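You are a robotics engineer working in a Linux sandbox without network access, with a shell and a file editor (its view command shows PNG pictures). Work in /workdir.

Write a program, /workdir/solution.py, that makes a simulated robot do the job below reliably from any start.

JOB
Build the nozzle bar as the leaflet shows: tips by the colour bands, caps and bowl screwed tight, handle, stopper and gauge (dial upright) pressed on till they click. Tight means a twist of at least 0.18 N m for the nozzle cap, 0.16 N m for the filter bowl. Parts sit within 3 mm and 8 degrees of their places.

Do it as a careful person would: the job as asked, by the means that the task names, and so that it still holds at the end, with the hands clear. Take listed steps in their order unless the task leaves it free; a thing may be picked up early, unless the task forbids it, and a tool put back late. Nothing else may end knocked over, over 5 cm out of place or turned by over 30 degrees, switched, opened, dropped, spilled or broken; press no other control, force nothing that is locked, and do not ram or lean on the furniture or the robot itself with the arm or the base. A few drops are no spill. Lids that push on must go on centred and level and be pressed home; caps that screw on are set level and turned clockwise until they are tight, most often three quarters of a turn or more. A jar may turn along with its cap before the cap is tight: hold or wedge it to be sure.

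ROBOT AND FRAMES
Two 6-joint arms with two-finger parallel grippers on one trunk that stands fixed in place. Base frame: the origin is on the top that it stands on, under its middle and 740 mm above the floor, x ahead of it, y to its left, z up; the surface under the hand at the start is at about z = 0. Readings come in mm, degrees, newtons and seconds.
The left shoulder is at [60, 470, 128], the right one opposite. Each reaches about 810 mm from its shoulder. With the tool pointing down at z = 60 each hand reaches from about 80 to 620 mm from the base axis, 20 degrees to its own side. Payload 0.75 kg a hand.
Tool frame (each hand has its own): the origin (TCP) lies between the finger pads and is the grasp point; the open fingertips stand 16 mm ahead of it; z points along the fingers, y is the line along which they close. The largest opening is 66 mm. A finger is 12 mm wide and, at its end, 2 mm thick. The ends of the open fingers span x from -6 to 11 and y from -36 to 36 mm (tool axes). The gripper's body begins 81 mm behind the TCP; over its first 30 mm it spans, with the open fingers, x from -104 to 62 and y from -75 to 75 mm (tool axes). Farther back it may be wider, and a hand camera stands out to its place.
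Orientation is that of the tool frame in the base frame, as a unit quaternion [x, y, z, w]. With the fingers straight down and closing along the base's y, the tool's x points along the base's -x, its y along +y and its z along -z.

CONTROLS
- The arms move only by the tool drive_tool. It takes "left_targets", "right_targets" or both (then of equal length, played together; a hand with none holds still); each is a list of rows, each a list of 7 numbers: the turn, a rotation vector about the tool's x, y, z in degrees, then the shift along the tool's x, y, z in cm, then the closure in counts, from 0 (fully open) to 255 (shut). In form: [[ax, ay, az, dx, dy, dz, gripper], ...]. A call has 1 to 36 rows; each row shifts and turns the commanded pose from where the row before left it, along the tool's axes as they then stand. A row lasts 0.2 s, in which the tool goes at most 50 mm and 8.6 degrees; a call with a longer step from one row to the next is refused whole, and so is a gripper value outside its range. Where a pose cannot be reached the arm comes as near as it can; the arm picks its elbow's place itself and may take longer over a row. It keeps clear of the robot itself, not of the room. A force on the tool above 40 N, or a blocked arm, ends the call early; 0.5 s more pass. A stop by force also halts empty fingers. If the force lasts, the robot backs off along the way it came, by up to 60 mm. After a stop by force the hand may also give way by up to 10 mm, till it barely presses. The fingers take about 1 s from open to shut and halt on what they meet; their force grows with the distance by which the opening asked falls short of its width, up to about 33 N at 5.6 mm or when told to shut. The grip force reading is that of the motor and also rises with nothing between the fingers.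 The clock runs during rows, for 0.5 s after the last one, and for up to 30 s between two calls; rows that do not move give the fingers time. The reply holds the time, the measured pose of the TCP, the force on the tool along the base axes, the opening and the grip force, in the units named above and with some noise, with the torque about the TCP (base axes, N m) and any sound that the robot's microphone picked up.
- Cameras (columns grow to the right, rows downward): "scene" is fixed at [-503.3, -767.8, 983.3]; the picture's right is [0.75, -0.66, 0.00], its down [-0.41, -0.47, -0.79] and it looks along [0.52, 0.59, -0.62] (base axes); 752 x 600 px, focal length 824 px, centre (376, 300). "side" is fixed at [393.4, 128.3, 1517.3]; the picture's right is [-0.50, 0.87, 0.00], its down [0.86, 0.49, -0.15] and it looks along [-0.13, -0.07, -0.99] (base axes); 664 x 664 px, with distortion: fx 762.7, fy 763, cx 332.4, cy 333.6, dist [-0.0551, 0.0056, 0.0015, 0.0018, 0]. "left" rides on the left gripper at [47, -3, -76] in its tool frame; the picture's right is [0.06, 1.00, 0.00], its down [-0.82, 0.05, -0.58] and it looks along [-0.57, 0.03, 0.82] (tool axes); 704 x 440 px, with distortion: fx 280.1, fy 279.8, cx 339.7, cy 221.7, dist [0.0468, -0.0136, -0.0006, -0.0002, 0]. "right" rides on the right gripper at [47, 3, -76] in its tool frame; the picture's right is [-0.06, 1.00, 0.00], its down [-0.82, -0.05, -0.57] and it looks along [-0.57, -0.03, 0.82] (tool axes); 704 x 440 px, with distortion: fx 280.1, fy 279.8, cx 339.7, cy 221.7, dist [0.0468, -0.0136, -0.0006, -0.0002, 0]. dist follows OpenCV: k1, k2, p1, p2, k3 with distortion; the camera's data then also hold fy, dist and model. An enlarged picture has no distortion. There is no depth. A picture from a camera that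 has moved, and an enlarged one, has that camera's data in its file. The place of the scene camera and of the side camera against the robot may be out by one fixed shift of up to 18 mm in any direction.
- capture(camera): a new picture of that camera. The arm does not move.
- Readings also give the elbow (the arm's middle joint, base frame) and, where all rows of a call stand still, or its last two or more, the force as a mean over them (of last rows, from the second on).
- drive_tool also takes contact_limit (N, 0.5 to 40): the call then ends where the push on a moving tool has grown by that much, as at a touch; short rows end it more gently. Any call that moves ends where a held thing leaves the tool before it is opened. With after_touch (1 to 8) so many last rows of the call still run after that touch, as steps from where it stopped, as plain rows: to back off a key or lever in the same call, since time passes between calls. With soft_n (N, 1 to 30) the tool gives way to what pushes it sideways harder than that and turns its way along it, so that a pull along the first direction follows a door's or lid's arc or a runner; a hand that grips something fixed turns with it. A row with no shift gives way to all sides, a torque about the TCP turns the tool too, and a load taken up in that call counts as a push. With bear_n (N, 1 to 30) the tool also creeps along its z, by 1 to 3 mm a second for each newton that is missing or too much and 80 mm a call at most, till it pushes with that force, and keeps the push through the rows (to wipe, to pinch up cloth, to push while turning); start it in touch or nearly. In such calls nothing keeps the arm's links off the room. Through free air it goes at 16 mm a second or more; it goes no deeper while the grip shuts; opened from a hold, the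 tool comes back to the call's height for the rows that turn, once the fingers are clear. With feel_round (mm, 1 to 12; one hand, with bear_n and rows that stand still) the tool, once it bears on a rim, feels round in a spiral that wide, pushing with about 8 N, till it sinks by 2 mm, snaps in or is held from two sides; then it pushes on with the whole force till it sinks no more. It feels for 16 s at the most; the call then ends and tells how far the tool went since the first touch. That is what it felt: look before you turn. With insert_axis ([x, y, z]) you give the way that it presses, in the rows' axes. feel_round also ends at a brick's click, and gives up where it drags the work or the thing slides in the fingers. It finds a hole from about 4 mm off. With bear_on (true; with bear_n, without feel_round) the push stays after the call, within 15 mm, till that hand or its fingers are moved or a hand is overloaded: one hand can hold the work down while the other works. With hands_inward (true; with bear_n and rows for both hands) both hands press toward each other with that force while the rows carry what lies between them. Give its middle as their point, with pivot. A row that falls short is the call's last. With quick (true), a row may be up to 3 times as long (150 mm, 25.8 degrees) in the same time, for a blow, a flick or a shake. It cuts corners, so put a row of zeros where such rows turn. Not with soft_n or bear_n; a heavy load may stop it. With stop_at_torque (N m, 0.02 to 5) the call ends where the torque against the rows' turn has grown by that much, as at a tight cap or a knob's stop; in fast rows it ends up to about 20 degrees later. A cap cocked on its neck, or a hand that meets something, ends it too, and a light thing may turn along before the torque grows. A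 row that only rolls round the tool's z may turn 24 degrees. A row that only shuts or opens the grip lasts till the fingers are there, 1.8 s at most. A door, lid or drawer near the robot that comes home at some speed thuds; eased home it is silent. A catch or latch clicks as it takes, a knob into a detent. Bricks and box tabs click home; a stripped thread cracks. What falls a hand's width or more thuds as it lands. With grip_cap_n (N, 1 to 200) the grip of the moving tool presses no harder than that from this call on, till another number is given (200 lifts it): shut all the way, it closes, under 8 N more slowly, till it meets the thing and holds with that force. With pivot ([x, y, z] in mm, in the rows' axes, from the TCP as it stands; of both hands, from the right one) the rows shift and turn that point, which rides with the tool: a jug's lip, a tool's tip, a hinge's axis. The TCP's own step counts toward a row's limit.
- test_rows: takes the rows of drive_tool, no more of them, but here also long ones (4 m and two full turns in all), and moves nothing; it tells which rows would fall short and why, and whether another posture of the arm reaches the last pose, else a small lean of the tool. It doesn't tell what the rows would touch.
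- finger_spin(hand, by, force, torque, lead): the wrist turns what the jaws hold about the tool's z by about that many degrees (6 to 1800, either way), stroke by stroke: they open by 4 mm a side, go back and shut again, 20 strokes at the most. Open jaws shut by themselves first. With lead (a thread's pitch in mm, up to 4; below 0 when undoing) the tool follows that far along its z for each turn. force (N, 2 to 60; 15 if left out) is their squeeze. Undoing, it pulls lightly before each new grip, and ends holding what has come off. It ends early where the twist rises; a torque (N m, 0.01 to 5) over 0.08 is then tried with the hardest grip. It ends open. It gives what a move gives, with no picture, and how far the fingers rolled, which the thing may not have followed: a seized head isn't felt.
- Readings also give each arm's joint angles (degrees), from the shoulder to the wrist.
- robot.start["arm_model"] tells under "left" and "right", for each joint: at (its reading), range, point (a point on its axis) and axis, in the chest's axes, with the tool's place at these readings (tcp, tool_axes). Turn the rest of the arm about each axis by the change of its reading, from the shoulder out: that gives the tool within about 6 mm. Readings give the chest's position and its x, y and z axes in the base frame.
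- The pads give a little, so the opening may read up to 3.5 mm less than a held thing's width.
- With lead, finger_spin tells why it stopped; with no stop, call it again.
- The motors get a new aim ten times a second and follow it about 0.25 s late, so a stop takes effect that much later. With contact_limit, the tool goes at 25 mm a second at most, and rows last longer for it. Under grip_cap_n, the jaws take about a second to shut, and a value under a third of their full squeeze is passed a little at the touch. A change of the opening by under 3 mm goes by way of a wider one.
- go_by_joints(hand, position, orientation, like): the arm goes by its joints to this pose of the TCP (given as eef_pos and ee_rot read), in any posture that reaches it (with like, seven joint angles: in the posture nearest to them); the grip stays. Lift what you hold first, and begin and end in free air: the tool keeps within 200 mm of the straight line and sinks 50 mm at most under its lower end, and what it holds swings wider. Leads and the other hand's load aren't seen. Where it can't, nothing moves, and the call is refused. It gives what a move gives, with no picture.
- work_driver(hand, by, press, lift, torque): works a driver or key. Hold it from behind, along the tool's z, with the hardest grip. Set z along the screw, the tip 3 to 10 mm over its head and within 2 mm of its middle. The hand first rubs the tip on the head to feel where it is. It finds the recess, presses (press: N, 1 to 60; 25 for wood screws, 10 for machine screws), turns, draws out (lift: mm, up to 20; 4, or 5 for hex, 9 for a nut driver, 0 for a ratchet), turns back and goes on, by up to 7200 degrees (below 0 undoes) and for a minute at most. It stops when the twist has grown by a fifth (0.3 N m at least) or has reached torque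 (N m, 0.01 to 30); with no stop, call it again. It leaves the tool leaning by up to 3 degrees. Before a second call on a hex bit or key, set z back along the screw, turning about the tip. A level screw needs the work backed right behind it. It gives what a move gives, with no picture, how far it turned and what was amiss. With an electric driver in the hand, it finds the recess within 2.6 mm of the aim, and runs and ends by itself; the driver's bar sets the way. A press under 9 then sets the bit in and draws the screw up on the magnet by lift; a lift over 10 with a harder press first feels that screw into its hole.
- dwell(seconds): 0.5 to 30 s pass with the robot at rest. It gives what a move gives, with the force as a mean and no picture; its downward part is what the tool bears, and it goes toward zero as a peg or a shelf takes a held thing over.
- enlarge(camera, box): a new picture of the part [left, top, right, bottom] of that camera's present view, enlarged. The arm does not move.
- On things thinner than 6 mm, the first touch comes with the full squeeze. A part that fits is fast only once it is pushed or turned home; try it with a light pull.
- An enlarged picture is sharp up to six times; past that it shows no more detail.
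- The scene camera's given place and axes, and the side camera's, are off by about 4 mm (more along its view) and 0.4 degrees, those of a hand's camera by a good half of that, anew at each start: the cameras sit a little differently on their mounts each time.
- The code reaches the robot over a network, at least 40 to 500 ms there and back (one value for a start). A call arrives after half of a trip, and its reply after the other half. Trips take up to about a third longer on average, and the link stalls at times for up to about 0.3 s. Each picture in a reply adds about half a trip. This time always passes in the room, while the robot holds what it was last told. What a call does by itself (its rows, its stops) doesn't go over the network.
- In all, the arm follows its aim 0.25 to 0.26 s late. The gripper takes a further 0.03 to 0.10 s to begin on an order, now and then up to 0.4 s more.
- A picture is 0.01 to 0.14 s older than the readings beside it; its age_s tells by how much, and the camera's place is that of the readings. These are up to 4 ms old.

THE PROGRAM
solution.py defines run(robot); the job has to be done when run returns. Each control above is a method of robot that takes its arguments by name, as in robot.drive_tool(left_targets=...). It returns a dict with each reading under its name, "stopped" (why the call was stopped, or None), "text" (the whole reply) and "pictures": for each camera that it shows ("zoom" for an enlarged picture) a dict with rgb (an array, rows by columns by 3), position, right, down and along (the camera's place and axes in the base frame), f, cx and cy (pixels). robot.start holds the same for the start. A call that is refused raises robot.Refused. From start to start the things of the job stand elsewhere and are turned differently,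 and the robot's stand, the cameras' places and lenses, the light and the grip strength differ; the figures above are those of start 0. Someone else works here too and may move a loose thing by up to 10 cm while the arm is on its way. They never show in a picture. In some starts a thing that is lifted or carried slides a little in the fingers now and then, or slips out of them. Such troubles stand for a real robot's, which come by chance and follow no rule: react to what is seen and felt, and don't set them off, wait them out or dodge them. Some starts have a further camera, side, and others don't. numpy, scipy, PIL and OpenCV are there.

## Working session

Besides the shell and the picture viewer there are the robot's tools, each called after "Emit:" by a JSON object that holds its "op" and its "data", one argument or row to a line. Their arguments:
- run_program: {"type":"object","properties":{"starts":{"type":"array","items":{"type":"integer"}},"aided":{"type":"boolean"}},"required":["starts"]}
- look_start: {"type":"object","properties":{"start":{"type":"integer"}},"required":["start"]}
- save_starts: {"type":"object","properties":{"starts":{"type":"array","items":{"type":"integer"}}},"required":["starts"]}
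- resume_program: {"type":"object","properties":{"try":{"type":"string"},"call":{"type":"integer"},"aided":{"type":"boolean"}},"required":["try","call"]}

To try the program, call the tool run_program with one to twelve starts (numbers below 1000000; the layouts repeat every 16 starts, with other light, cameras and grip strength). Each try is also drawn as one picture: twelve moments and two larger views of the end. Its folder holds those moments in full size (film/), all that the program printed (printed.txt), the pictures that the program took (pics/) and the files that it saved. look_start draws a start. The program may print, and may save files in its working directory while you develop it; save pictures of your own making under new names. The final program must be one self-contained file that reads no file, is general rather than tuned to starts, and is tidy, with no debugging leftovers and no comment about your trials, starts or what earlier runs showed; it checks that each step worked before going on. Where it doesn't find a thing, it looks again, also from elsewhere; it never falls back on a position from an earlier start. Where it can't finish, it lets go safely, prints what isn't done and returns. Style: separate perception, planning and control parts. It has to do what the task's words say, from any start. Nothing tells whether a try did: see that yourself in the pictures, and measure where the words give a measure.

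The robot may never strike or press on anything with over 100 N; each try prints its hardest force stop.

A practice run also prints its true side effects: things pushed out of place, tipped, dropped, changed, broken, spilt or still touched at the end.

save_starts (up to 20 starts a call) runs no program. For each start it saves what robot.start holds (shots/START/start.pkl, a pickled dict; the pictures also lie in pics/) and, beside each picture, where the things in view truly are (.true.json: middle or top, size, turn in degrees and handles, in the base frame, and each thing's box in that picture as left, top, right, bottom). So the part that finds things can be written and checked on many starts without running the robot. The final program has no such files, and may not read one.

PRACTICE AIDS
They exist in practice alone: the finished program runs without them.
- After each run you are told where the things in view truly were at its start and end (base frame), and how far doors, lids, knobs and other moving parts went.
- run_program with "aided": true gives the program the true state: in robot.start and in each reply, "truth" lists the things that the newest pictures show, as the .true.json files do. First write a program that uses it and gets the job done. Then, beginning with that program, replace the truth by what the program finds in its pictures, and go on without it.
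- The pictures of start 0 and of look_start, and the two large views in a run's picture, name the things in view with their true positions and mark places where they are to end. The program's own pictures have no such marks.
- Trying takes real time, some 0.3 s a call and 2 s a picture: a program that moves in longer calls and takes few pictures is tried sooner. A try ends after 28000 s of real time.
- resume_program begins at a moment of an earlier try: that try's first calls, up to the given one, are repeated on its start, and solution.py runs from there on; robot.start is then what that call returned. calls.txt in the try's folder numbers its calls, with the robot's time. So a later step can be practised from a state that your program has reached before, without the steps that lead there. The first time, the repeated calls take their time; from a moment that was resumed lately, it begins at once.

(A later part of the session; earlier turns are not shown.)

View /workdir/pics/s.png

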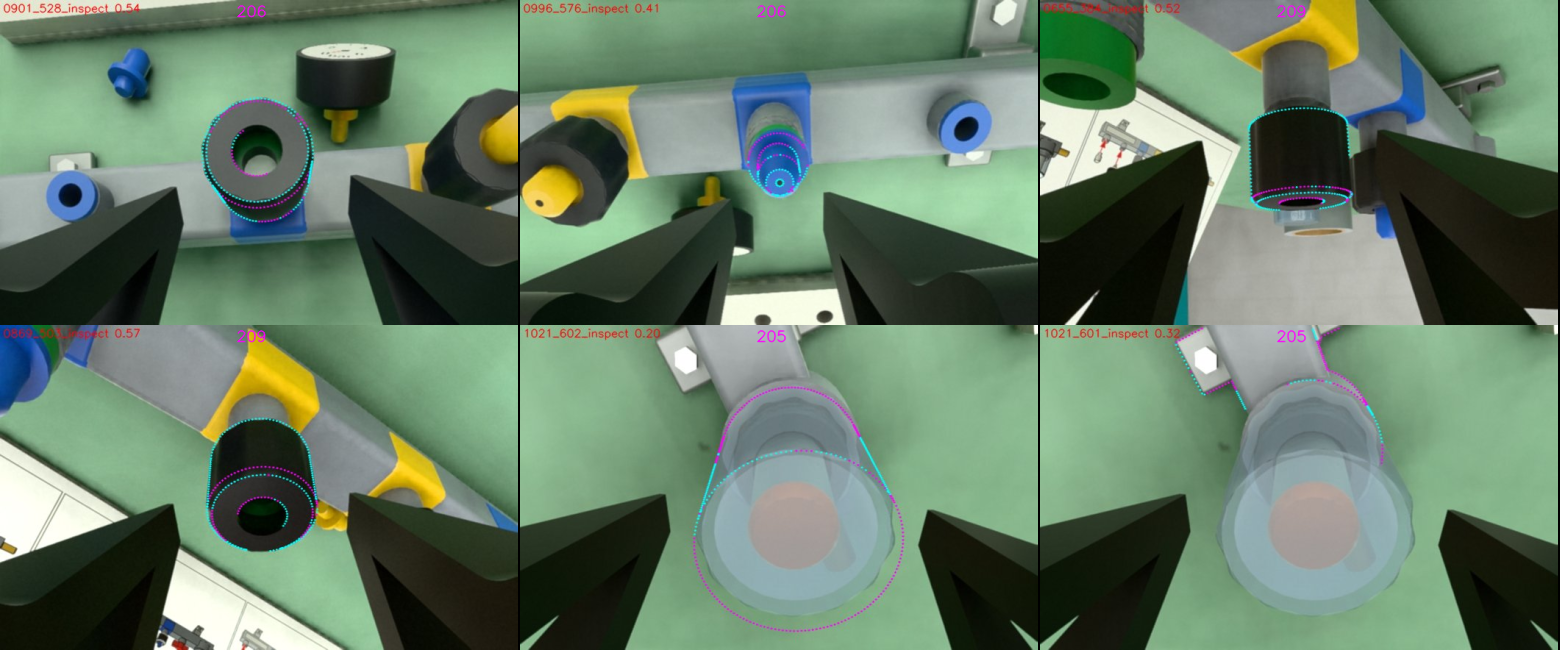

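```bash
cd /workdir; cat src/78_turner*
```

```text
# ======================================================================================
# Control: screwing
# ======================================================================================

THREAD_PITCH = 2.0
TIGHT_TWIST, LEAST_TWIST = 0.28, 0.2  # N m beyond the wrist's friction: aimed at, and accepted if the pads slip
# Width times squeeze, in N mm, at which the pads slip before a thread is strained.
RUNNING_CLUTCH, TIGHTENING_CLUTCH = 640.0, 950.0


class Turner:
    """Turns a part on its thread in strokes between two rolls of the wrist, and counts the angle."""

    def __init__(self, arm, width, stroke, wound):
        self.arm, self.width, self.wound = arm, width, wound
        self.first, self.last = stroke
        self.drags, self.start = [0.09], (arm.tool, arm.roll, wound)

    def go_back(self, roll):
        """Rolls the open fingers back, and brings them to the height to which the part has sunk."""
        arm, (tool, first_roll, first_wound) = self.arm, self.start
        arm.roll_by(roll - arm.roll, self.width + 9, grip_cap_n=FULL_GRIP)
        sunk = np.clip(THREAD_PITCH * (self.wound - first_wound) / (2 * np.pi), -6, 6)
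        arm.settle(lifted(tool, -sunk) @ frame(R=rot(EZ * (arm.roll - first_roll))), sideways=2.5, upward=3.5)

    def turn(self, angle, **options):
        self.wound += self.arm.roll_by(angle, 0, THREAD_PITCH, **options)
        if self.arm.opening < self.width - 7:
            raise Setback("the fingers have lost the part")

    @property
    def twist(self):
        return self.arm.twist - np.median(self.drags)

    def undo(self):
        while self.wound > -np.pi:
            self.go_back(self.last)
            self.turn(self.first - self.last)
            if self.arm.reply["stopped"]:
                raise Setback("the part won't come undone")
        self.wound = 0

    def screw_on(self, most):
        """Runs the part on with a light grip and tightens it where it resists; tells whether it is tight."""
        for _ in range(int(most / (self.last - self.first)) + 1):
            self.go_back(self.first)
            self.turn(self.last - self.first, grip_cap_n=RUNNING_CLUTCH / self.width, stop_at_torque=0.1)
            if not self.arm.reply["stopped"] and self.twist < 0.12:
                self.drags.append(self.arm.twist)
            elif self.tighten():
                return True
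        return False

    def tighten(self):
        self.go_back(self.first)
        twists = []
        while len(twists) < 28 and self.arm.roll < self.last:
            self.turn(2.5 * DEG, grip_cap_n=TIGHTENING_CLUTCH / self.width)
            twists.append(self.twist)
            if len(twists) > 2 and np.mean(twists[-3:]) > TIGHT_TWIST:
                return True
            if len(twists) > 9 and np.mean(twists[-4:]) < 0.06:
                return False
        return np.mean(twists[-6:]) > LEAST_TWIST
```

```bash
cd /workdir; wc src/*; cat src/90_job.py
```

```text
    19     84    593 src/00_head.py
   103    314   2417 src/10_geometry.py
   164   1103   8515 src/20_solids.py
   169   1234   8823 src/30_models.py
   263   1600  13423 src/40_fit.py
   108    651   5423 src/50_survey.py
   229   1497  12513 src/55_parts.py
   132    791   6873 src/57_world.py
    65    456   3479 src/60_linkage.py
   487   3543  27144 src/65_planner.py
   275   1433  13122 src/70_arm.py
   161    760   7219 src/75_crew.py
    66    303   2894 src/78_turner.py
   435   2015  19719 src/80_fitter.py
   128    595   5868 src/90_job.py
  2804  16379 138025 total


# ======================================================================================
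# The job
# ======================================================================================

# How many tries a step has before the later ones go on, and in all; a vain search counts for several.
MOST_TRIES, VAIN_SEARCH = (21, 35), 9


def job_steps(bands):
    """The leaflet's steps in their order."""
    necks = list(enumerate(NECK_YS, 1))
    strainers = [Step(f"strainer {n}", STRAINER, y, (NECK_TOP,), 54, 54) for n, y in necks]
    tips = [Step(f"{band} tip {n}", TIPS[band], y, (86,), 80, 80, covers=under)
            for (n, y), band, under in zip(necks, bands, strainers)]
    caps = [Step(f"nozzle cap {n}", CAP, y, (105, 88.8, NECK_TOP), 74, 68, "screw", under)
            for (n, y), under in zip(necks, tips)]
    screen = Step("filter screen", SCREEN, FILTER_Y, (FILTER_TOP,), 56, 56)
    return [*strainers, *tips, *caps, screen,
            Step("filter bowl", BOWL, FILTER_Y, (114, FILTER_TOP), 63.5, 58, "screw", screen),
            Step("valve handle", HANDLE, STEM_Y, (STEM_TOP - 4,), 67, 65, "press"),
            Step("stopper", STOPPER, STOPPER_Y, (PORT_TOP,), 56, 54.5, "press"),
            Step("pressure gauge", GAUGE, GAUGE_Y, (PORT_TOP,), 56, 54.5, "press")]


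class Job:
    def __init__(self, robot):
        self.crew = Crew(robot)
        self.crew.survey()
        self.world, self.fitter = self.crew.world, Fitter(self.crew)
        self.steps = job_steps(self.world.bands)

    def stock(self, kind):
        return [part for part in self.world.loose if part.kind is kind]

    def all_found(self):
        wanted = [step.kind for step in self.steps if not step.part]
        return all(len(self.stock(kind)) >= wanted.count(kind) for kind in wanted)

    def next_step(self, most_tries):
        """The first step whose part has to come off again, or else the first one that is due."""
        in_the_way = [step for step in self.steps if step.part and not step.is_due]
        due = [step for step in self.steps if step.is_due and not step.done]
        return next((step for step in in_the_way + due if step.tries < most_tries), None)

    def part_for(self, step):
        """Of the parts that would do, the one that leaves the shortest ways for all like steps."""
        self.crew.search(lambda: self.stock(step.kind), step.last_seen, thorough=True)
        parts = self.stock(step.kind)
        if not parts:
            step.tries += VAIN_SEARCH
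            self.world.mirages.clear()
            raise Setback(f"no {step.kind.name} is to be found")
        steps = [step] + [other for other in self.steps if other.kind is step.kind and not other.part and other is not step]
        costs = np.array([[way_cost(self.crew.arms, part.middle, carry(self.world.bar, (0, other.y, 0)))
                           + DETOUR_COST * (not stands(part)) for part in parts] for other in steps])
        costs[0] -= 1000
        return parts[linear_sum_assignment(costs)[1][0]]

    def advance(self, step):
        fitter = self.fitter
        if not step.is_due:
            fitter.pick(step.part, step)
            fitter.deliver(step, socket=False)
        elif step.part and step.finish == "screw":
            fitter.screw(step)
        elif step.part and step.finish == "press" and not step.pressed and is_turned_right(step.part, self.world.bar):
            fitter.press_home(step)
        else:
            fitter.pick(step.part or self.part_for(step), step)
            fitter.deliver(step)

    def recover(self, step):
        """Puts down what is still held, frees the hands, and looks where a part was lost."""
        fitter, lost = self.fitter, None
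        for _ in range(2):
            if fitter.has_load:
                with contextlib.suppress(Setback):
                    fitter.deliver(step, socket=False)
        with contextlib.suppress(Setback):
            if fitter.load:
                lost = fitter.held
                step.last_seen = lost.middle
                fitter.release()
        for arm in self.crew.arms:
            with contextlib.suppress(Setback):
                if arm.tool[2, 3] < 130:
                    arm.open_to(max(arm.opening + 9, 30))
                    fitter.back_off(arm)
        if step.last_seen is not None and not step.part:
            for other in self.exposed_near(step.last_seen):
                with contextlib.suppress(Setback):
                    if other.part or other is step and lost:
                        fitter.revisit(other, other.part or lost)
            with contextlib.suppress(Setback):
                self.crew.look_at((*step.last_seen[:2], BEAM_FOOT), 150)

    def exposed_near(self, point):
        """The steps near a point whose parts would be neither fast nor covered."""
        return [step for step in self.steps if not (step.finish and step.done)
                and not any(other.covers is step and other.part for other in self.steps)
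                and np.linalg.norm((carry(self.world.bar, (0, step.y, 0)) - point)[:2]) < 45]

    def work(self):
        for most_tries in MOST_TRIES:
            while step := self.next_step(most_tries):
                step.tries += 1
                try:
                    self.advance(step)
                except Setback as setback:
                    print(f"{step.name}: {setback}")
                    self.recover(step)
        for arm in self.crew.arms:
            with contextlib.suppress(Setback):
                self.crew.park(arm)


def run(robot):
    try:
        job = Job(robot)
    except Setback as setback:
        print(f"Nothing is done: {setback}")
        return
    job.crew.search(job.all_found)
    job.work()
    undone = [step.name for step in job.steps if not step.done]
    print("Not done: " + ", ".join(undone) if undone else "The nozzle bar is built.")
```

```bash
cd /workdir; cat src/80_fitter.py
```

```text
# ======================================================================================
# Control: handling the parts
# ======================================================================================

BUMP = 15  # N, at which a hand that reaches for a part stops


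@dataclass(eq=False)
class Step:
    """A part to go into a socket at y along the bar. The heights are those of its foot: where it
    has to pass a rim, where it comes to rest by itself and where it is home."""
    name: str
    kind: Kind
    y: float
    rims: tuple
    rest: float
    home: float
    finish: str = ""
    covers: "Step" = None
    part: Part = None
    done: bool = False
    last_seen: np.ndarray = None
    tries: int = 0
    pressed: bool = False  # whether its part has been pressed since it was put on
    wound: float = 0.0  # the angle by which its part has been screwed on

    @property
    def entry(self):
        return self.rims[0]

    @property
    def is_due(self):
        return not self.covers or self.covers.done


class Fitter:
    def __init__(self, crew):
        self.crew, self.world, self.planner = crew, crew.world, crew.planner
        self.grasp = self.load = None

    @property
    def held(self):
        return Part(self.load.kind, self.grasp.arm.tool @ self.grasp.hold, dial_read=self.load.dial_read)

    # ----- picking up

    def approach(self, part, plan):
        """Looks at a part until the plan gives a grasp for what is seen, and goes over it; tells the part
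        as it was seen last, and the grasp if there is one."""
        seen_by = None
        for _ in range(4):
            grasp = self.reachable_grasp(part, plan, seen_by)
            if grasp:
                arm, hover = grasp.arm, backed(grasp.tool(part.pose), 50)
                offset = change(arm.tool, hover)
                if arm is seen_by and np.linalg.norm(offset[:3]) < 25 and np.linalg.norm(offset[3:]) < 25 * DEG:
                    return part, grasp
                if angle_between(part.middle - carry(hover, arm.mount[:3, 3]), -EZ) > 38 * DEG:
                    if arm is seen_by:
                        self.crew.travel(arm, hover)
                        self.crew.calibrated_picture(arm)
                        return part, grasp
                    arm, hover = self.planner.vantage(part.middle, 75, [arm])
            elif seen_by:
                break
            else:
                arm, hover = self.planner.vantage(part.middle, 75)
            if not arm:
                break
            self.crew.travel(arm, hover)
            arm.open_to(FULL_OPENING if not grasp else max(grasp.opening, 40))
            kind, seen_by = part.kind, arm
            part = self.look_again(arm, part)
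            if not part or part.kind is not kind:
                self.planner.failures += [(arm, hover), (arm, backed(hover, -50))]
                raise Setback(f"the {kind.name} isn't where it was")
        return part, None

    def reachable_grasp(self, part, plan, arm):
        """The plan's grasp; for an arm that is over the part, one that its controller allows."""
        for _ in range(12):
            grasp = plan(part)
            if not grasp or grasp.arm is not arm:
                return grasp
            tool = grasp.tool(part.pose)
            if not near_robot(self.crew.arms, part.middle) or arm.can_reach([backed(tool, 50), tool], grasp.opening):
                return grasp
            self.planner.barred.append((arm, tool))
        return None

    def look_again(self, arm, part):
        view = self.crew.calibrated_picture(arm)
        if part in self.world.fitted:
            return part
        self.world.take_stock(view)
        near = [other for other in self.world.loose if other.kind.paint == part.kind.paint
                and np.linalg.norm(other.middle - part.middle) < 25]
        return self.crew.examine(arm, near[0] if near else part)

    def close_in(self, part, grasp):
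        """From over a part, brings the open fingers round it and shuts them; tells where it is."""
        arm, kind = grasp.arm, part.kind
        self.planner.failures.append((arm, grasp.tool(part.pose)))
        arm.open_to(grasp.opening)
        if arm.glide(backed(grasp.tool(part.pose), 24), 14.0, contact_limit=BUMP):
            raise Setback(f"the hand has met something over the {kind.name}")
        pose = self.crew.pinpoint(arm, part)
        pose = upright(pose) if part in self.world.fitted else pose
        goal = grasp.tool(pose)
        arm.settle(backed(goal, 20), kind.pad, sideways=1.5, upward=5)
        if self.reach_down(arm, goal, kind.pad):
            arm.grip()
            if arm.opening > grasp.width + 2 and kind.deepest > 0:
                arm.open_to(grasp.opening)
                self.reach_down(arm, frame(2 * pose[:3, 2]) @ arm.tool, kind.pad)
                arm.grip()
            if grasp.width - 4.5 < arm.opening < grasp.width + 2:
                grasp.hold, grasp.score = between_fingers(inverse(arm.tool) @ pose, kind), 0
                self.planner.failures.pop()
                return Part(kind, pose, dial_read=part.dial_read)
            if arm.opening < 4 and part in self.world.loose:
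                self.world.forget(part)
        arm.open_to(grasp.opening)
        raise Setback(f"the fingers haven't got the {kind.name} as they should")

    def reach_down(self, arm, goal, point):
        """Lowers the open fingers to a pose, or to the table if that is as low; tells whether they got there."""
        touch = arm.push + 4
        for _ in range(2):
            if arm.miss(goal, point)[2] < -4 and arm.push < touch + 3:
                arm.follow(arm.line(goal), 8.0, contact_limit=BUMP)
        if arm.miss(goal, point)[2] < -4:
            return False
        on_table = carry(goal, grid(PAD_XS, [0], [PAD_END]))[:, 2].min() < 1.5
        arm.settle(goal, point, sideways=0.8 if on_table else 1.3, upward=1.3, most_push=touch)
        for _ in range(3 * on_table):
            if arm.push < touch - 1:
                arm.shift(-1.5 * EZ, 1)
        return True

    def shove(self, part):
        """Moves a loose part out of a tight place, if that can be done."""
        shove = self.planner.shove(part) if part in self.world.loose else None
        self.world.forget(part)
        if not shove:
            return
        arm, start = shove.arm, shove.start
        self.planner.failures.append((arm, start))
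        self.crew.travel(arm, backed(start, 40))
        arm.open_to(shove.opening)
        self.crew.calibrated_picture(arm)
        arm.glide(backed(start, 8), 10.0)
        arm.settle(start, (0, 0, PAD_END), sideways=1.2, upward=1.5)
        if shove.pinches:
            arm.grip()
        arm.glide(frame(shove.stroke) @ start, 10.0)
        arm.open_to(shove.opening)
        self.back_off(arm)
        self.world.loose.append(Part(part.kind, frame(shove.stroke) @ part.pose))

    def pick(self, part, step):
        step.last_seen = part.middle
        part, grasp = self.approach(part, lambda part: self.planner.choose_grasp(part, step))
        if not grasp:
            self.shove(part)
            raise Setback(f"the {part.kind.name} can't be gripped where it lay")
        gripped = self.close_in(part, grasp)
        self.world.forget(part)
        self.grasp, self.load, step.part = grasp, gripped, None
        grasp.arm.glide(self.planner.way_out(grasp, part), 12.0)
        self.check_grip()
        self.see_load(grasp.arm.close_up([self.held.middle]), either_way_up=part.kind in (CAP, HANDLE))

    @property
    def has_load(self):
        return bool(self.load) and self.grasp.arm.opening > self.grasp.width - 7

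    def check_grip(self):
        if not self.has_load:
            raise Setback(f"the {self.load.kind.name} has slipped from the fingers")

    def see_load(self, view, either_way_up=False):
        """Measures how the part sits in the fingers, which shade it; it may have slid or pivoted."""
        grasp, held, others = self.grasp, self.held, self.world.solids()
        axes = grasp.arm.tool @ frame(held.kind.pad)

        def fit_from(guess, shift, turn):
            return fit(view, held.kind.solids, guess, spread_at(guess, axes, shift, turn), others,
                       slack=held.kind.slack, shade=1.0)

        found = fit_from(held.pose, (1, 0.5, 1.2), (0.7, 1.2, 3))
        widest = 0 if found.score > max(0.62 * grasp.score, 0.25) else 26 if found.score > 0.14 else 78
        guesses = [axes @ frame(R=rot(EY * pivot * DEG)) @ inverse(axes) @ held.pose
                   for pivot in range(-widest, widest + 1, 13)]
        options = [fit_from(guess, (3, 0.7, 5), (1.5, 10, 10)) for guess in guesses]
        found = max((option for option in options if outweighs(option, found)),
                    key=lambda option: option.score, default=found)
        if either_way_up:
            over = fit_from(found.pose @ held.kind.flip, 1, 1.5)
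            found = over if over.score > 1.04 * found.score + 0.005 else found
        self.load.pose, grasp.score = found.pose, max(grasp.score, found.score)
        read_dial(view, self.load)
        grasp.hold = inverse(grasp.arm.tool) @ self.load.pose

    # ----- putting down

    def carry_to(self, pose):
        self.crew.travel(self.grasp.arm, self.grasp.tool(pose), Part(self.load.kind, self.grasp.hold))
        self.check_grip()

    def release(self):
        """Opens the fingers and backs off; tells where the part was let go."""
        arm, part = self.grasp.arm, self.held
        self.grasp = self.load = None
        arm.open_to(arm.opening + 11)
        self.back_off(arm)
        return part

    def back_off(self, arm):
        arm.glide(backed(arm.tool, 38), 12.0)

    def set_down(self, pose):
        """Looks whether a spot on the table is free, and if so puts the held part there."""
        arm, kind = self.grasp.arm, self.load.kind
        self.carry_to(lifted(pose, 66))
        view = arm.picture()
        self.see_load(arm.close_up([self.held.middle]))
        view.riders += placed(kind.solids, inverse(arm.mount) @ self.grasp.hold)
        self.world.take_stock(view)
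        if not self.planner.has_room(self.grasp, kind, pose):
            return False
        arm.settle(self.grasp.tool(lifted(pose, 6)), self.grasp.hold[:3, 3], sideways=3, upward=3)
        arm.glide(self.grasp.tool(lifted(pose, -3.5)), 3.0)
        self.check_grip()
        self.release()
        self.world.loose.append(Part(kind, pose))
        return True

    def sight_socket(self, step):
        """Measures the held part and the bar in one picture; tells the bar's pose. If the part hides
        much of the bar, a wide picture helps."""
        arm, world = self.grasp.arm, self.world
        view = arm.close_up([self.held.middle, carry(world.bar, (0, step.y, step.entry - 15))])
        self.see_load(view)
        doubt = arm.uncertainty(world.bar)
        found = world.fit_bar(view, doubt, self.held.solids)
        if found.count < 300:
            wide = world.fit_bar(arm.picture(), doubt, self.held.solids)
            if wide.score > 0.2:
                doubt = np.linalg.inv(np.linalg.inv(doubt) + 0.5 * wide.information)
                found = world.fit_bar(view, doubt, self.held.solids, wide.pose)
        if found.score < 0.12:
            raise Setback("the socket can't be made out")
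        return found.pose

    def aim(self, step, turn, height):
        """Brings the held part over its socket, with its foot at this height, until a picture shows it there;
        tells the bar's pose."""
        arm = self.grasp.arm
        for _ in range(4):
            bar = self.sight_socket(step)
            goal, foot = self.grasp.tool(bar @ frame((0, step.y, height), turn)), self.grasp.hold[:3, 3]
            if not within_range(arm.angles_for(goal), -4 * DEG):
                raise Setback("the socket is out of reach")
            miss = np.linalg.norm(arm.miss(goal, foot) * (1, 1, 0.2))
            arm.settle(goal, foot, sideways=0.5, upward=2.5)
            if miss < 1.2:
                break
        self.check_grip()
        return bar

    def insert(self, step, pose):
        """Takes the held part past each rim of its socket in turn; tells whether it went in."""
        arm, last = self.grasp.arm, step.rims[-1]
        turn = (inverse(self.world.bar) @ pose)[:3, :3]

        def foot():
            return (inverse(bar) @ self.held.pose)[2, 3]

        def lower(distance):
            goal = frame(-distance * bar[:3, 2]) @ arm.tool
            if abs(distance) < 16:
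                arm.trim(goal, self.grasp.hold[:3, 3], True, 4.0)
            else:
                arm.follow(arm.line(goal), 4.0)
            self.check_grip()

        over = lifted(pose, step.entry + 18 - step.rest)
        self.carry_to(over)
        self.planner.failures.append((arm, self.grasp.tool(over)))
        step.last_seen = self.held.middle
        for rim in step.rims:
            below, past = max(rim - 8, step.rest - 2), max(rim - 3.2, (rim + step.rest) / 2)
            for attempt in range(3):
                bar = self.aim(step, turn, rim + 4)
                lower(foot() - below)
                if foot() > past and attempt and rim == last and lean(self.grasp.hold) < 26 * DEG:
                    arm.feel_in(-bar[:3, 2])
                    lower(foot() - below)
                if foot() < past:
                    break
                lower(below - rim - 6)
            else:
                break
        else:
            if below > step.rest:
                lower(foot() - step.rest + 2)
            bar = self.sight_socket(step)
            offset = carry(inverse(bar) @ self.held.pose, (0, 0, last - foot()))[:2] - (0, step.y)
            if foot() < (last + step.rest) / 2 + 1 and np.linalg.norm(offset) < 3.5:
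                self.planner.failures.pop()
                return True
        lower(foot() - step.entry - 14)
        if step.kind is BOWL and rim == step.entry:  # it bore on the screen, so its closed end is down
            self.grasp.hold = self.grasp.hold @ BOWL.flip
        return False

    def press(self, arm):
        """Pushes down till something clicks or the force is high, and eases off."""
        pushed = 0
        while not arm.latched and arm.push < 30 and pushed < 50:
            if arm.shift(-4 * EZ, 2):
                return
            pushed += 4
        while pushed > 0 and arm.push > 9:
            way = min(0.5 * arm.push, pushed)
            arm.shift(way * EZ, 3)
            pushed -= way

    def deliver(self, step, socket=True):
        """Takes the held part to its socket, or to where it can be gripped better."""
        arm = self.grasp.arm
        for _ in range(3):
            placing = self.planner.choose_placing(self.grasp, step, self.load.turn_known, socket)
            arm.latched = False
            if not placing:
                break
            if not placing.in_socket:
                if self.set_down(placing.pose):
                    return
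            elif self.insert(step, placing.pose):
                step.pressed = (step.finish == "press" and is_turned_right(self.held, self.world.bar)
                                and lean(self.grasp.hold) < 15 * DEG)
                if step.pressed:
                    self.press(arm)
                self.inspect(arm, step, self.release())
                if step.finish != "screw":
                    step.done = self.is_home(step) and (arm.latched or not step.finish)
                return
        raise Setback(f"the {step.kind.name} doesn't go in")

    def inspect(self, arm, step, part):
        """Sees how a part that was let go sits in its socket and whether the one under it is there, and notes that."""
        world, kind = self.world, step.kind
        world.forget(step.part)
        step.part, step.last_seen = None, part.middle
        view = arm.close_up([part.middle])
        bar = world.fit_bar(view, arm.uncertainty(world.bar), part.solids).pose
        view.camera = world.bar @ inverse(bar) @ view.camera
        pose = world.bar @ inverse(bar) @ part.pose
        seated = world.bar @ frame((0, step.y, step.rest), rot(EZ * heading((inverse(world.bar) @ pose)[:3, 0])))
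        found = max((fit(view, kind.solids, guess, spread_at(guess, guess @ frame((0, 0, step.entry - step.rest)),
                                                             (0.7, 0.7, 3), (turn, turn, 5)), world.solids(), slack=kind.slack)
                     for guess, turn in ((seated, 1), (pose, 3))), key=lambda option: option.score)
        if found.score < 0.12:
            raise Setback(f"the {kind.name} isn't in its socket")
        step.part = Part(kind, found.pose)
        read_dial(view, step.part)
        world.fitted.append(step.part)
        under = step.covers
        if under and under.part and not step.wound and is_missing(view, under.part, world.solids(under.part)):
            world.forget(under.part)
            under.part, under.done = None, False
            raise Setback(f"the {under.kind.name} under it has come off")

    def revisit(self, step, part):
        """Looks whether a part is in its step's socket, and notes what is seen."""
        arm, tool = self.planner.vantage(carry(self.world.bar, (0, step.y, step.rest + step.kind.height)), 45)
        if arm:
            self.crew.travel(arm, tool)
            arm.open_to(FULL_OPENING)
            step.done = False
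            self.inspect(arm, step, part)
            step.done = not step.finish and self.is_home(step)

    def is_home(self, step):
        pose = inverse(self.world.bar) @ step.part.pose
        return pose[2, 3] < step.home + 2.5 and tilt(pose) < 6 * DEG

    # ----- making fast

    def grip_seated(self, step, style=PLAIN):
        def plan(part):
            grasps = self.planner.grasps(part, self.planner.obstacles(part), PITCHES[:4], style)
            return min(grasps, key=lambda grasp: grasp.cost + lean(grasp.hold) / DEG, default=None)

        step.part.pose = upright(step.part.pose)
        part, grasp = self.approach(step.part, plan)
        if not grasp:
            raise Setback(f"no way to grip the {part.kind.name}")
        return self.close_in(part, grasp), grasp

    def screw(self, step):
        """Screws a part on till it is tight; what an earlier try has wound on is undone first."""
        part, grasp = self.grip_seated(step, DEEP)
        arm, due = grasp.arm, (step.rest - step.home) / THREAD_PITCH * 2 * np.pi
        stroke = self.planner.stroke(arm, step.part, min(grasp.width + 9, FULL_OPENING))
        if stroke[1] - stroke[0] < 30 * DEG:
            self.planner.failures.append((arm, arm.tool))
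            raise Setback(f"no room to turn the {step.kind.name}")
        turner = Turner(arm, grasp.width, stroke, step.wound)
        try:
            if step.wound:
                turner.undo()
            tight = turner.screw_on(1.5 * due)
        finally:
            step.wound = turner.wound
            arm.open_to(grasp.opening)
        self.back_off(arm)
        self.inspect(arm, step, Part(part.kind, lifted(part.pose, step.home - part.pose[2, 3])))
        step.done = tight and step.wound > 0.6 * due and self.is_home(step)
        if not step.done:
            raise Setback(f"the {step.kind.name} isn't tight and home yet")

    def press_home(self, step):
        part, grasp = self.grip_seated(step)
        arm = grasp.arm
        self.grasp, self.load, step.pressed, arm.latched = grasp, part, True, False
        self.press(arm)
        self.inspect(arm, step, self.release())
        step.done = arm.latched and self.is_home(step)
        if not step.done:
            raise Setback(f"the {step.kind.name} hasn't clicked")
```

```bash
cd /workdir; cat src/55_parts.py src/57_world.py
```

```text
# ======================================================================================
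# Perception: the loose parts
# ======================================================================================

SPOTTED_PAINTS = sorted({kind.paint for kind in KINDS})


def blobs(view, known):
    """Patches of a part's paint and size that the known solids don't explain: kinds and pixel."""
    stride = 2 if view.size[0] > 500 else 1
    tones = tone(view.rgb[::stride, ::stride])
    maps = np.array([paint_map(tones, paint) for paint in (*SPOTTED_PAINTS, "table", "grey")])
    labels = np.where(maps.max(0) > 0.4, maps.argmax(0), -1)
    pixels = np.stack(np.meshgrid(*(np.arange(0, size, 2 * stride) for size in view.size)), -1)
    _, _, behind, which = (a.reshape(*pixels.shape[:2], -1)[..., 0]
                           for a in view.cast(known, view.rays(pixels).reshape(-1, 3)))
    on_rack = np.isin(which, [number for number, (solid, _) in enumerate(known) if solid in RACK])
    for number, paint in enumerate(SPOTTED_PAINTS):
        hidden = (cv2.dilate(np.uint8((which >= 0) & ~on_rack), np.ones((3, 3)))
                  | cv2.dilate(np.uint8(behind == PAINT[paint]), np.ones((5, 5))))
        hidden = cv2.resize(hidden, labels.shape[::-1], interpolation=cv2.INTER_NEAREST)
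        mask = cv2.morphologyEx(np.uint8((labels == number) & (hidden == 0)), cv2.MORPH_CLOSE, np.ones((3, 3)))
        _, _, stats, middles = cv2.connectedComponentsWithStats(mask)
        kinds = [kind for kind in KINDS if kind.paint == paint]
        for count, pixel in zip(stats[1:, cv2.CC_STAT_AREA], middles[1:] * stride):
            point = view.ground(pixel, 15)
            area = count * (stride / view.scale(point)) ** 2
            on_table = TABLE_XS[0] < point[0] < TABLE_XS[1] and TABLE_YS[0] < point[1] < TABLE_YS[1]
            if (on_table and view.looks_down_on(point) and view.scale(point) > 0.5 and count > 5
                    and 0.1 * kinds[0].width ** 2 < area < 7 * max(kind.reach for kind in kinds) ** 2):
                yield kinds, pixel


class Patch:
    """A square of a view about a point: for each paint, how much better than the known solids it
    explains each cell."""
    CELLS = 24

    def __init__(self, view, point, half, known):
        self.view, self.step = view, half / self.CELLS * view.scale(point)
        offsets = np.arange(-self.CELLS, self.CELLS + 1) * self.step
        pixels = view.pixels(point) + np.stack(np.meshgrid(offsets, offsets), -1)
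        self.rays, self.shape = view.rays(pixels).reshape(-1, 3), pixels.shape[:2]
        depth, _, behind, _ = view.cast(known, self.rays)
        tones = tone(view.colours(pixels))
        like = np.array([paint_map(tones, paint) for paint in PAINTS], np.float32)
        self.clear = view.holds(pixels) & (depth.reshape(self.shape) > np.linalg.norm(point - view.eye) - 8)
        self.behind = behind.reshape(self.shape)
        self.gains = (like - np.take_along_axis(like, self.behind[None], 0)) * self.clear

    def paints(self, part):
        _, _, paint, which = cast(part.solids, self.view.eye, self.rays)
        return np.where(which >= 0, paint, -1).reshape(self.shape)

    def gain(self, part):
        """By how many cells a part explains the patch better, and that as a share of those it would change."""
        paints = self.paints(part)
        cells = (paints >= 0) & (paints != self.behind)
        gain = np.take_along_axis(self.gains, paints[None], 0)[0][cells].sum()
        return gain, gain / max((cells & self.clear).sum(), 0.6 * cells.sum(), 1)

    def spill(self, part):
        """The share of the cells round a part that show its paint too."""
        cells = np.uint8(self.paints(part) >= 0)
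        width = 1 + 2 * int(np.ceil(2 / self.step))
        inner, outer = (cv2.dilate(cells, np.ones((size, size))) for size in (width, width + 4))
        ring = (outer > inner) & self.clear
        return (self.gains[PAINT[part.kind.paint]][ring] > 0.3).sum() / (ring.sum() + 1)

    def slide(self, part, reach):
        """Slides a part along the table to where it explains the patch best; tells its gain there."""
        paints = self.paints(part)
        total = sum(cv2.filter2D(self.gains[paint], -1, np.float32(paints == paint), borderType=cv2.BORDER_CONSTANT)
                    for paint in np.unique(paints[paints >= 0])) + np.zeros(self.shape)
        offsets = np.stack(np.meshgrid(*[np.arange(-self.CELLS, self.CELLS + 1)] * 2), -1) * self.step
        total[np.linalg.norm(offsets, axis=2) > reach * self.view.scale(part.middle)] = -np.inf
        best = np.unravel_index(total.argmax(), self.shape)
        middle = self.view.ground(self.view.pixels(part.middle) + offsets[best], part.middle[2])
        part.pose = frame(middle - part.middle) @ part.pose
        return total[best]


def resting_poses(kind):
    for tilt_deg in kind.tilts:
        count = 1 if tilt_deg % 180 == 0 else 16
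        turns = np.arange(12) * np.pi / 12 if kind is HANDLE and count == 1 else np.arange(count) * 2 * np.pi / count
        yield from (kind.resting(tilt_deg, turn) for turn in turns)


def stands(part):
    return tilt(part.pose) < 12 * DEG


def refit(view, part, others, shift=2.5):
    """Fits a resting part's edges; one that doesn't stand may lean on something."""
    level = abs(part.pose[2, 2]) > np.cos(12 * DEG)
    covariance = (spread_at(part.pose, frame(part.middle), (shift, shift, 2), (0.8, 0.8, 3 * shift)) if level
                  else spread_at(part.pose, frame(part.middle), (shift, shift, 2.5), (5, 5, 3 * shift)))
    return fit(view, part.kind.solids, part.pose, covariance, others, slack=part.kind.slack)


def outweighs(option, found):
    """Whether another fit of a part is better by enough; the more it is pivoted, the more that takes."""
    pivot = angle_between(option.pose[:3, 2], found.pose[:3, 2])
    return option.score > (1.12 + pivot / (50 * DEG)) * found.score + 0.03 and option.count > 0.7 * found.count


def beside_rack(rack, point):
    return RACK[0].distance(carry(inverse(rack), [(*point[:2], 5)]))[0]


def recognise(view, pixel, kinds, known, rack, closely=False):
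    """The part, of one of these kinds and resting in any way, that a view shows near a pixel."""
    choices, apart = (9, 20 * DEG) if closely else (2, 40 * DEG)
    reach = max(kind.reach for kind in kinds)
    patch = Patch(view, view.ground(pixel, 15), 2 * reach + 8, known)
    guesses = []
    for kind in kinds:
        for pose in resting_poses(kind):
            for floor in (0, kind.pocket if pose[2, 2] > 0.9 else RACK_TOP):
                height = carry(pose, kind.middle)[2] + floor
                point = view.ground(pixel, height)
                if floor == 0 or beside_rack(rack, point) < reach:
                    part = Part(kind, frame((*point[:2], floor)) @ pose, np.linalg.norm(point - view.eye))
                    gain = patch.slide(part, reach + 6)
                    if (beside_rack(rack, part.middle) < -2) == (floor > 0):
                        guesses.append((gain * (1.1 if stands(part) else 1), part))
    guesses.sort(key=lambda guess: -guess[0])
    tried, matches = [], []
    for gain, part in guesses:
        alike = any(other.kind is part.kind and angle_between(other.pose[:3, 2], part.pose[:3, 2]) < apart
                    and (part.kind is not HANDLE or abs(other.pose[:3, 1] @ part.pose[:3, 1]) > np.cos(apart))
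                    for other in tried)
        if alike or len(tried) == choices or gain <= max(0.6 * guesses[0][0], 0):
            continue
        tried.append(part)
        found = refit(view, part, known)
        if closely:
            middle = carry(found.pose, part.kind.middle)
            back = view.ground(view.pixels(middle), part.middle[2]) - middle
            found = refit(view, Part(part.kind, frame(back) @ found.pose), known)
        part = Part(part.kind, found.pose, part.seen_from)
        gain, share = patch.gain(part)
        least_score = 0.15 if share > (0.45 if closely else 0.6) else 0.27
        if share > 0.2 and found.score > least_score and found.count >= 20 and patch.spill(part) < 0.2:
            matches.append((gain / guesses[0][0], (found.score - 0.25) * found.count + (5 if closely else 12) * stands(part),
                            found.count, part))
    count = np.mean([match[2] for match in matches]) if matches else 1
    return max(matches, key=lambda match: match[0] + match[1] / count, default=[None])[-1]


def pocket_is_filled(view, rack, known):
    """Whether the stopper, which is as white as the rack, covers its pocket; None if that isn't seen."""
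    middle = rack @ frame((0, STOPPER_POCKET_Y, RACK_TOP))
    hole, rim = carry(middle, grid((-3, 0, 3), (-3, 0, 3), [0])), carry(middle, grid((-18, 18), (-15, 0, 15), [0]))
    pixels = view.pixels(hole)
    depths = view.cast(known, view.rays(pixels))[0] - np.linalg.norm(hole - view.eye, axis=1)
    steepness = unit(view.eye - hole[0])[2]
    if not (view.holds(pixels, 15).all() and depths.min() > -3 and view.scale(hole[0]) * steepness > 0.58):
        return None
    inside, outside = (tone(view.colours(view.pixels(points)[None]))[0] for points in (hole, rim))
    if np.abs(inside[:, 1:]).max() > 0.27 or paint_map(outside, "white").max() < 0.4:
        return None
    return bool(np.quantile(inside[:, 0], 0.2) > np.quantile(outside[:, 0], 0.7) - 0.45)


def is_gone(view, part, known):
    """Whether a view shows just the table and the known solids about where a part should be."""
    if not (view.holds(view.pixels(part.middle), 20) and view.looks_down_on(part.middle)
            and view.scale(part.middle) > 0.6):
        return False
    doubt = 0.03 * np.linalg.norm(part.middle - view.eye)
    patch = Patch(view, part.middle, part.kind.reach + doubt + 4, known)
    cells = patch.paints(part) >= 0
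    return bool((patch.clear & cells).sum() > 0.8 * cells.sum()
                and patch.slide(Part(part.kind, part.pose), doubt) < -0.35 * cells.sum())


def is_missing(view, part, others):
    """Whether a view shows something else where other solids don't hide a part's paint."""
    across = np.linspace(-0.5, 0.5, 11) * part.kind.width
    pixels = view.pixels(carry(part.pose, grid(across, across, np.linspace(0, part.kind.height, 21))))
    _, _, paint, which = view.cast(part.solids + others, view.rays(pixels))
    pixels = pixels[view.holds(pixels) & (which < len(part.solids)) & (paint == PAINT[part.kind.paint])]
    return len(pixels) > 150 and paint_map(tone(view.colours(pixels[None])), part.kind.paint).mean() < 0.15


def dial_turn(view, pose):
    """How far about the gauge's axis the top of the dial's print lies from the pose's x, if it is legible."""
    angles = np.arange(360) * DEG
    if angle_between(pose[:3, 2], view.eye - carry(pose, GAUGE.height * EZ)) > 70 * DEG:
        return None

    def ring(radii):
        points = np.stack([np.outer(radii, np.cos(angles)), np.outer(radii, np.sin(angles)),
                           np.full((len(radii), 360), GAUGE.height)], -1)
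        return tone(view.colours(view.pixels(carry(pose, points)))).mean(0)

    def smooth(values, width):
        return cv2.GaussianBlur(np.tile(values, 3)[None], (0, 0), width)[0, 360:720]

    redness = smooth(ring(np.linspace(4, 8.5, 8))[:, 1], 4)
    if redness.max() - np.median(redness) < 0.08:
        return None
    turn = angles[redness.argmax()] - 135 * DEG
    light = ring(np.linspace(16.3, 18.2, 4))[:, 0]
    ticks = ((smooth(light, 6) - light) * np.exp(16j * angles)).sum()
    return turn + np.clip(wrap(np.angle(ticks) / 16 - turn, 22.5 * DEG), -6 * DEG, 6 * DEG)


def read_dial(view, part):
    """Turns a gauge's pose about its axis so that its x points to the top of the dial's print."""
    turn = dial_turn(view, part.pose) if part.kind is GAUGE else None
    if turn is not None:
        part.pose, part.dial_read = part.pose @ frame(R=rot(EZ * turn)), True


def keep_way_round(part, earlier):
    """The bowl looks alike from both ends; it is taken to lie the same way round as it did."""
    if part.kind is earlier.kind is BOWL and part.pose[:3, 2] @ earlier.pose[:3, 2] < -0.5:
        part.pose = part.pose @ BOWL.flip


def is_turned_right(part, bar):
    """Whether a gauge's print is upright from the bar's front, or a handle's wings lie along the bar."""
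    turn, turns = heading((inverse(bar) @ part.pose)[:3, 0]), part.kind.turns
    return not turns or part.turn_known and abs(wrap(turn, 2 * np.pi / turns)) < 4 * DEG


class Clutter:
    """The places on the table that pictures have covered and never shown bare: things without a model."""
    STEP, HEIGHT = 15, 70

    def __init__(self):
        xs, ys = np.arange(*TABLE_XS, self.STEP), np.arange(*TABLE_YS, self.STEP)
        self.cells = grid(xs, ys, [0]).reshape(len(xs), len(ys), 3)
        self.seen, self.bare = np.zeros((2, len(xs), len(ys)), bool)
        self.points = np.zeros((0, 3))

    def note(self, view, known):
        pixels, sights = view.pixels(self.cells), unit(self.cells - view.eye)
        seen = view.holds(pixels) & (sights[..., 2] < -0.25)
        seen[seen] = view.cast(known, sights[seen])[3] < 0
        self.seen |= seen
        self.bare |= seen & (paint_map(tone(view.colours(pixels)), "table") > 0.9)
        points = self.cells[cv2.morphologyEx(np.uint8(self.seen & ~self.bare), cv2.MORPH_OPEN, np.ones((3, 3))) > 0]
        self.points = points[distance_to(known, points + 25 * EZ) > 20] if len(points) else points


class World:
    """What is known of the table: the fixed things, the parts in the bar and the loose parts."""

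    def __init__(self):
        self.base = np.eye(4)
        self.bar = self.bands = self.bar_model = self.rack = self.leaflet = None
        self.fitted, self.loose, self.mirages = [], [], []
        self.clutter = Clutter()

    # ----- the fixed things

    def spot_bar(self, views):
        self.bar = spot_bar(views)
        self.read_bands(views)

    def read_bands(self, views):
        self.bands = band_colours(views, self.bar)
        self.bar_model = bar_solids(self.bands)

    def spot_furniture(self, views):
        views = [view.without(placed(self.bar_model, self.bar)) for view in views]
        self.leaflet = spot_leaflet(views)
        rack = spot_rack([view.without(placed(LEAFLET, self.leaflet)) for view in views])
        self.rack = rack @ frame(R=rot(EZ * np.pi * (rack[:3, 1] @ self.bar[:3, 1] < 0)))

    def fit_furniture(self, views):
        """Tells whether the views show the rack and the leaflet well."""
        self.read_bands(views)
        self.spot_furniture(views)
        bar = placed(self.bar_model, self.bar)
        self.rack, rack_points = fit_level(views, RACK, self.rack, 8, 1.5, bar)
        self.leaflet, leaflet_points = fit_level(views, LEAFLET, self.leaflet, 15, 4, bar)
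        return rack_points > 400 and leaflet_points > 120

    def follow_rack(self, view):
        """Keeps up with the rack, which may get pushed along with what stands in it."""
        others = [entry for entry in self.solids() if entry[0] not in RACK]
        if len(Outline(view, RACK, self.rack, others, 5, 0.2).points) > 120:
            found = fit_about(view, RACK, self.rack, spread((6, 6, 1.5), (0.3, 0.3, 1.5)), 20, others)
            level = frame((*found.pose[:2, 3], 0), rot(EZ * heading(found.pose[:3, 0])))
            if found.score > 0.42 and np.linalg.norm(change(self.rack, level) * (1, 1, 0, 0, 0, 200)) > 4:
                for part in self.loose:
                    if beside_rack(self.rack, part.middle) < 0:
                        part.pose = level @ inverse(self.rack) @ part.pose
                self.rack = level

    @property
    def furniture(self):
        return [entry for solids, pose in ((ROBOT, self.base), (RACK, self.rack), (LEAFLET, self.leaflet))
                if pose is not None for entry in placed(solids, pose)]

    def solids(self, without=None, loose=True):
        parts = self.fitted + (self.loose if loose else [])
        return (self.furniture + placed(self.bar_model, self.bar)
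                + [entry for part in parts if part is not without for entry in part.solids])

    def fit_bar(self, view, covariance, others=(), guess=None):
        parts = [entry for part in self.fitted + self.loose for entry in part.solids]
        return fit(view, self.bar_model, self.bar if guess is None else guess, covariance,
                   self.furniture + parts + list(others))

    def under_bar(self, point):
        x, y, z = carry(inverse(self.bar), point)
        return abs(x) < BEAM_HALF and BEAM_YS[0] < y < BEAM_YS[1] and z < BEAM_FOOT - 4

    # ----- the parts

    def forget(self, part):
        self.loose = [other for other in self.loose if other is not part]
        self.fitted = [other for other in self.fitted if other is not part]

    def is_plausible(self, part):
        """Whether a loose part can be where it seems: within reach, not inside a fixed thing, and
        not where a close look has twice shown none."""
        fixed = [entry for entry in self.solids(loose=False) if entry[0] not in RACK]
        points = np.vstack([carry(part.pose, part.kind.corners), part.middle])
        return (min(np.linalg.norm(part.middle - carry(self.base, foot)) for foot in ARM_FEET) < 760
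                and distance_to(fixed, points).min() > -7
                and sum(other.kind is part.kind and np.linalg.norm(other.middle - part.middle) < 40
                        for other in self.mirages) < 2)

    def note(self, part):
        """Adds a loose part, unless a nearer camera has seen one in that place."""
        rivals = [other for other in self.loose
                  if np.linalg.norm(other.middle - part.middle) < 0.5 * (other.kind.width + part.kind.width)]
        for other in rivals:
            keep_way_round(part, other)
        if all(other.seen_from > part.seen_from for other in rivals):
            self.loose = [other for other in self.loose if other not in rivals] + [part]

    def in_pocket(self, part):
        return part.kind is STOPPER and np.linalg.norm(change(self.rack @ STOPPER_POCKET, part.pose)[:3]) < 8

    def take_stock(self, view):
        """Brings the list of loose parts up to date with a view."""
        self.follow_rack(view)
        fixed = self.solids(loose=False)
        self.loose = [part for part in self.loose if not is_gone(view, part, fixed)]
        filled = pocket_is_filled(view, self.rack, fixed)
        if filled is not None:
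            self.loose = [part for part in self.loose if not self.in_pocket(part)]
            self.loose += [Part(STOPPER, self.rack @ STOPPER_POCKET, 0)] if filled else []
        for kinds, pixel in blobs(view, fixed):
            if not any(part.kind in kinds and part.seen_from < np.linalg.norm(part.middle - view.eye) + 20
                       and np.linalg.norm(view.ground(pixel, part.middle[2]) - part.middle)
                       < part.kind.reach + 0.025 * np.linalg.norm(part.middle - view.eye)
                       for part in self.loose):
                others = [entry for part in self.loose if part.kind not in kinds for entry in part.solids]
                part = recognise(view, pixel, kinds, fixed + others, self.rack)
                if part and self.is_plausible(part):
                    self.note(part)
        self.clutter.note(view, self.solids())
```

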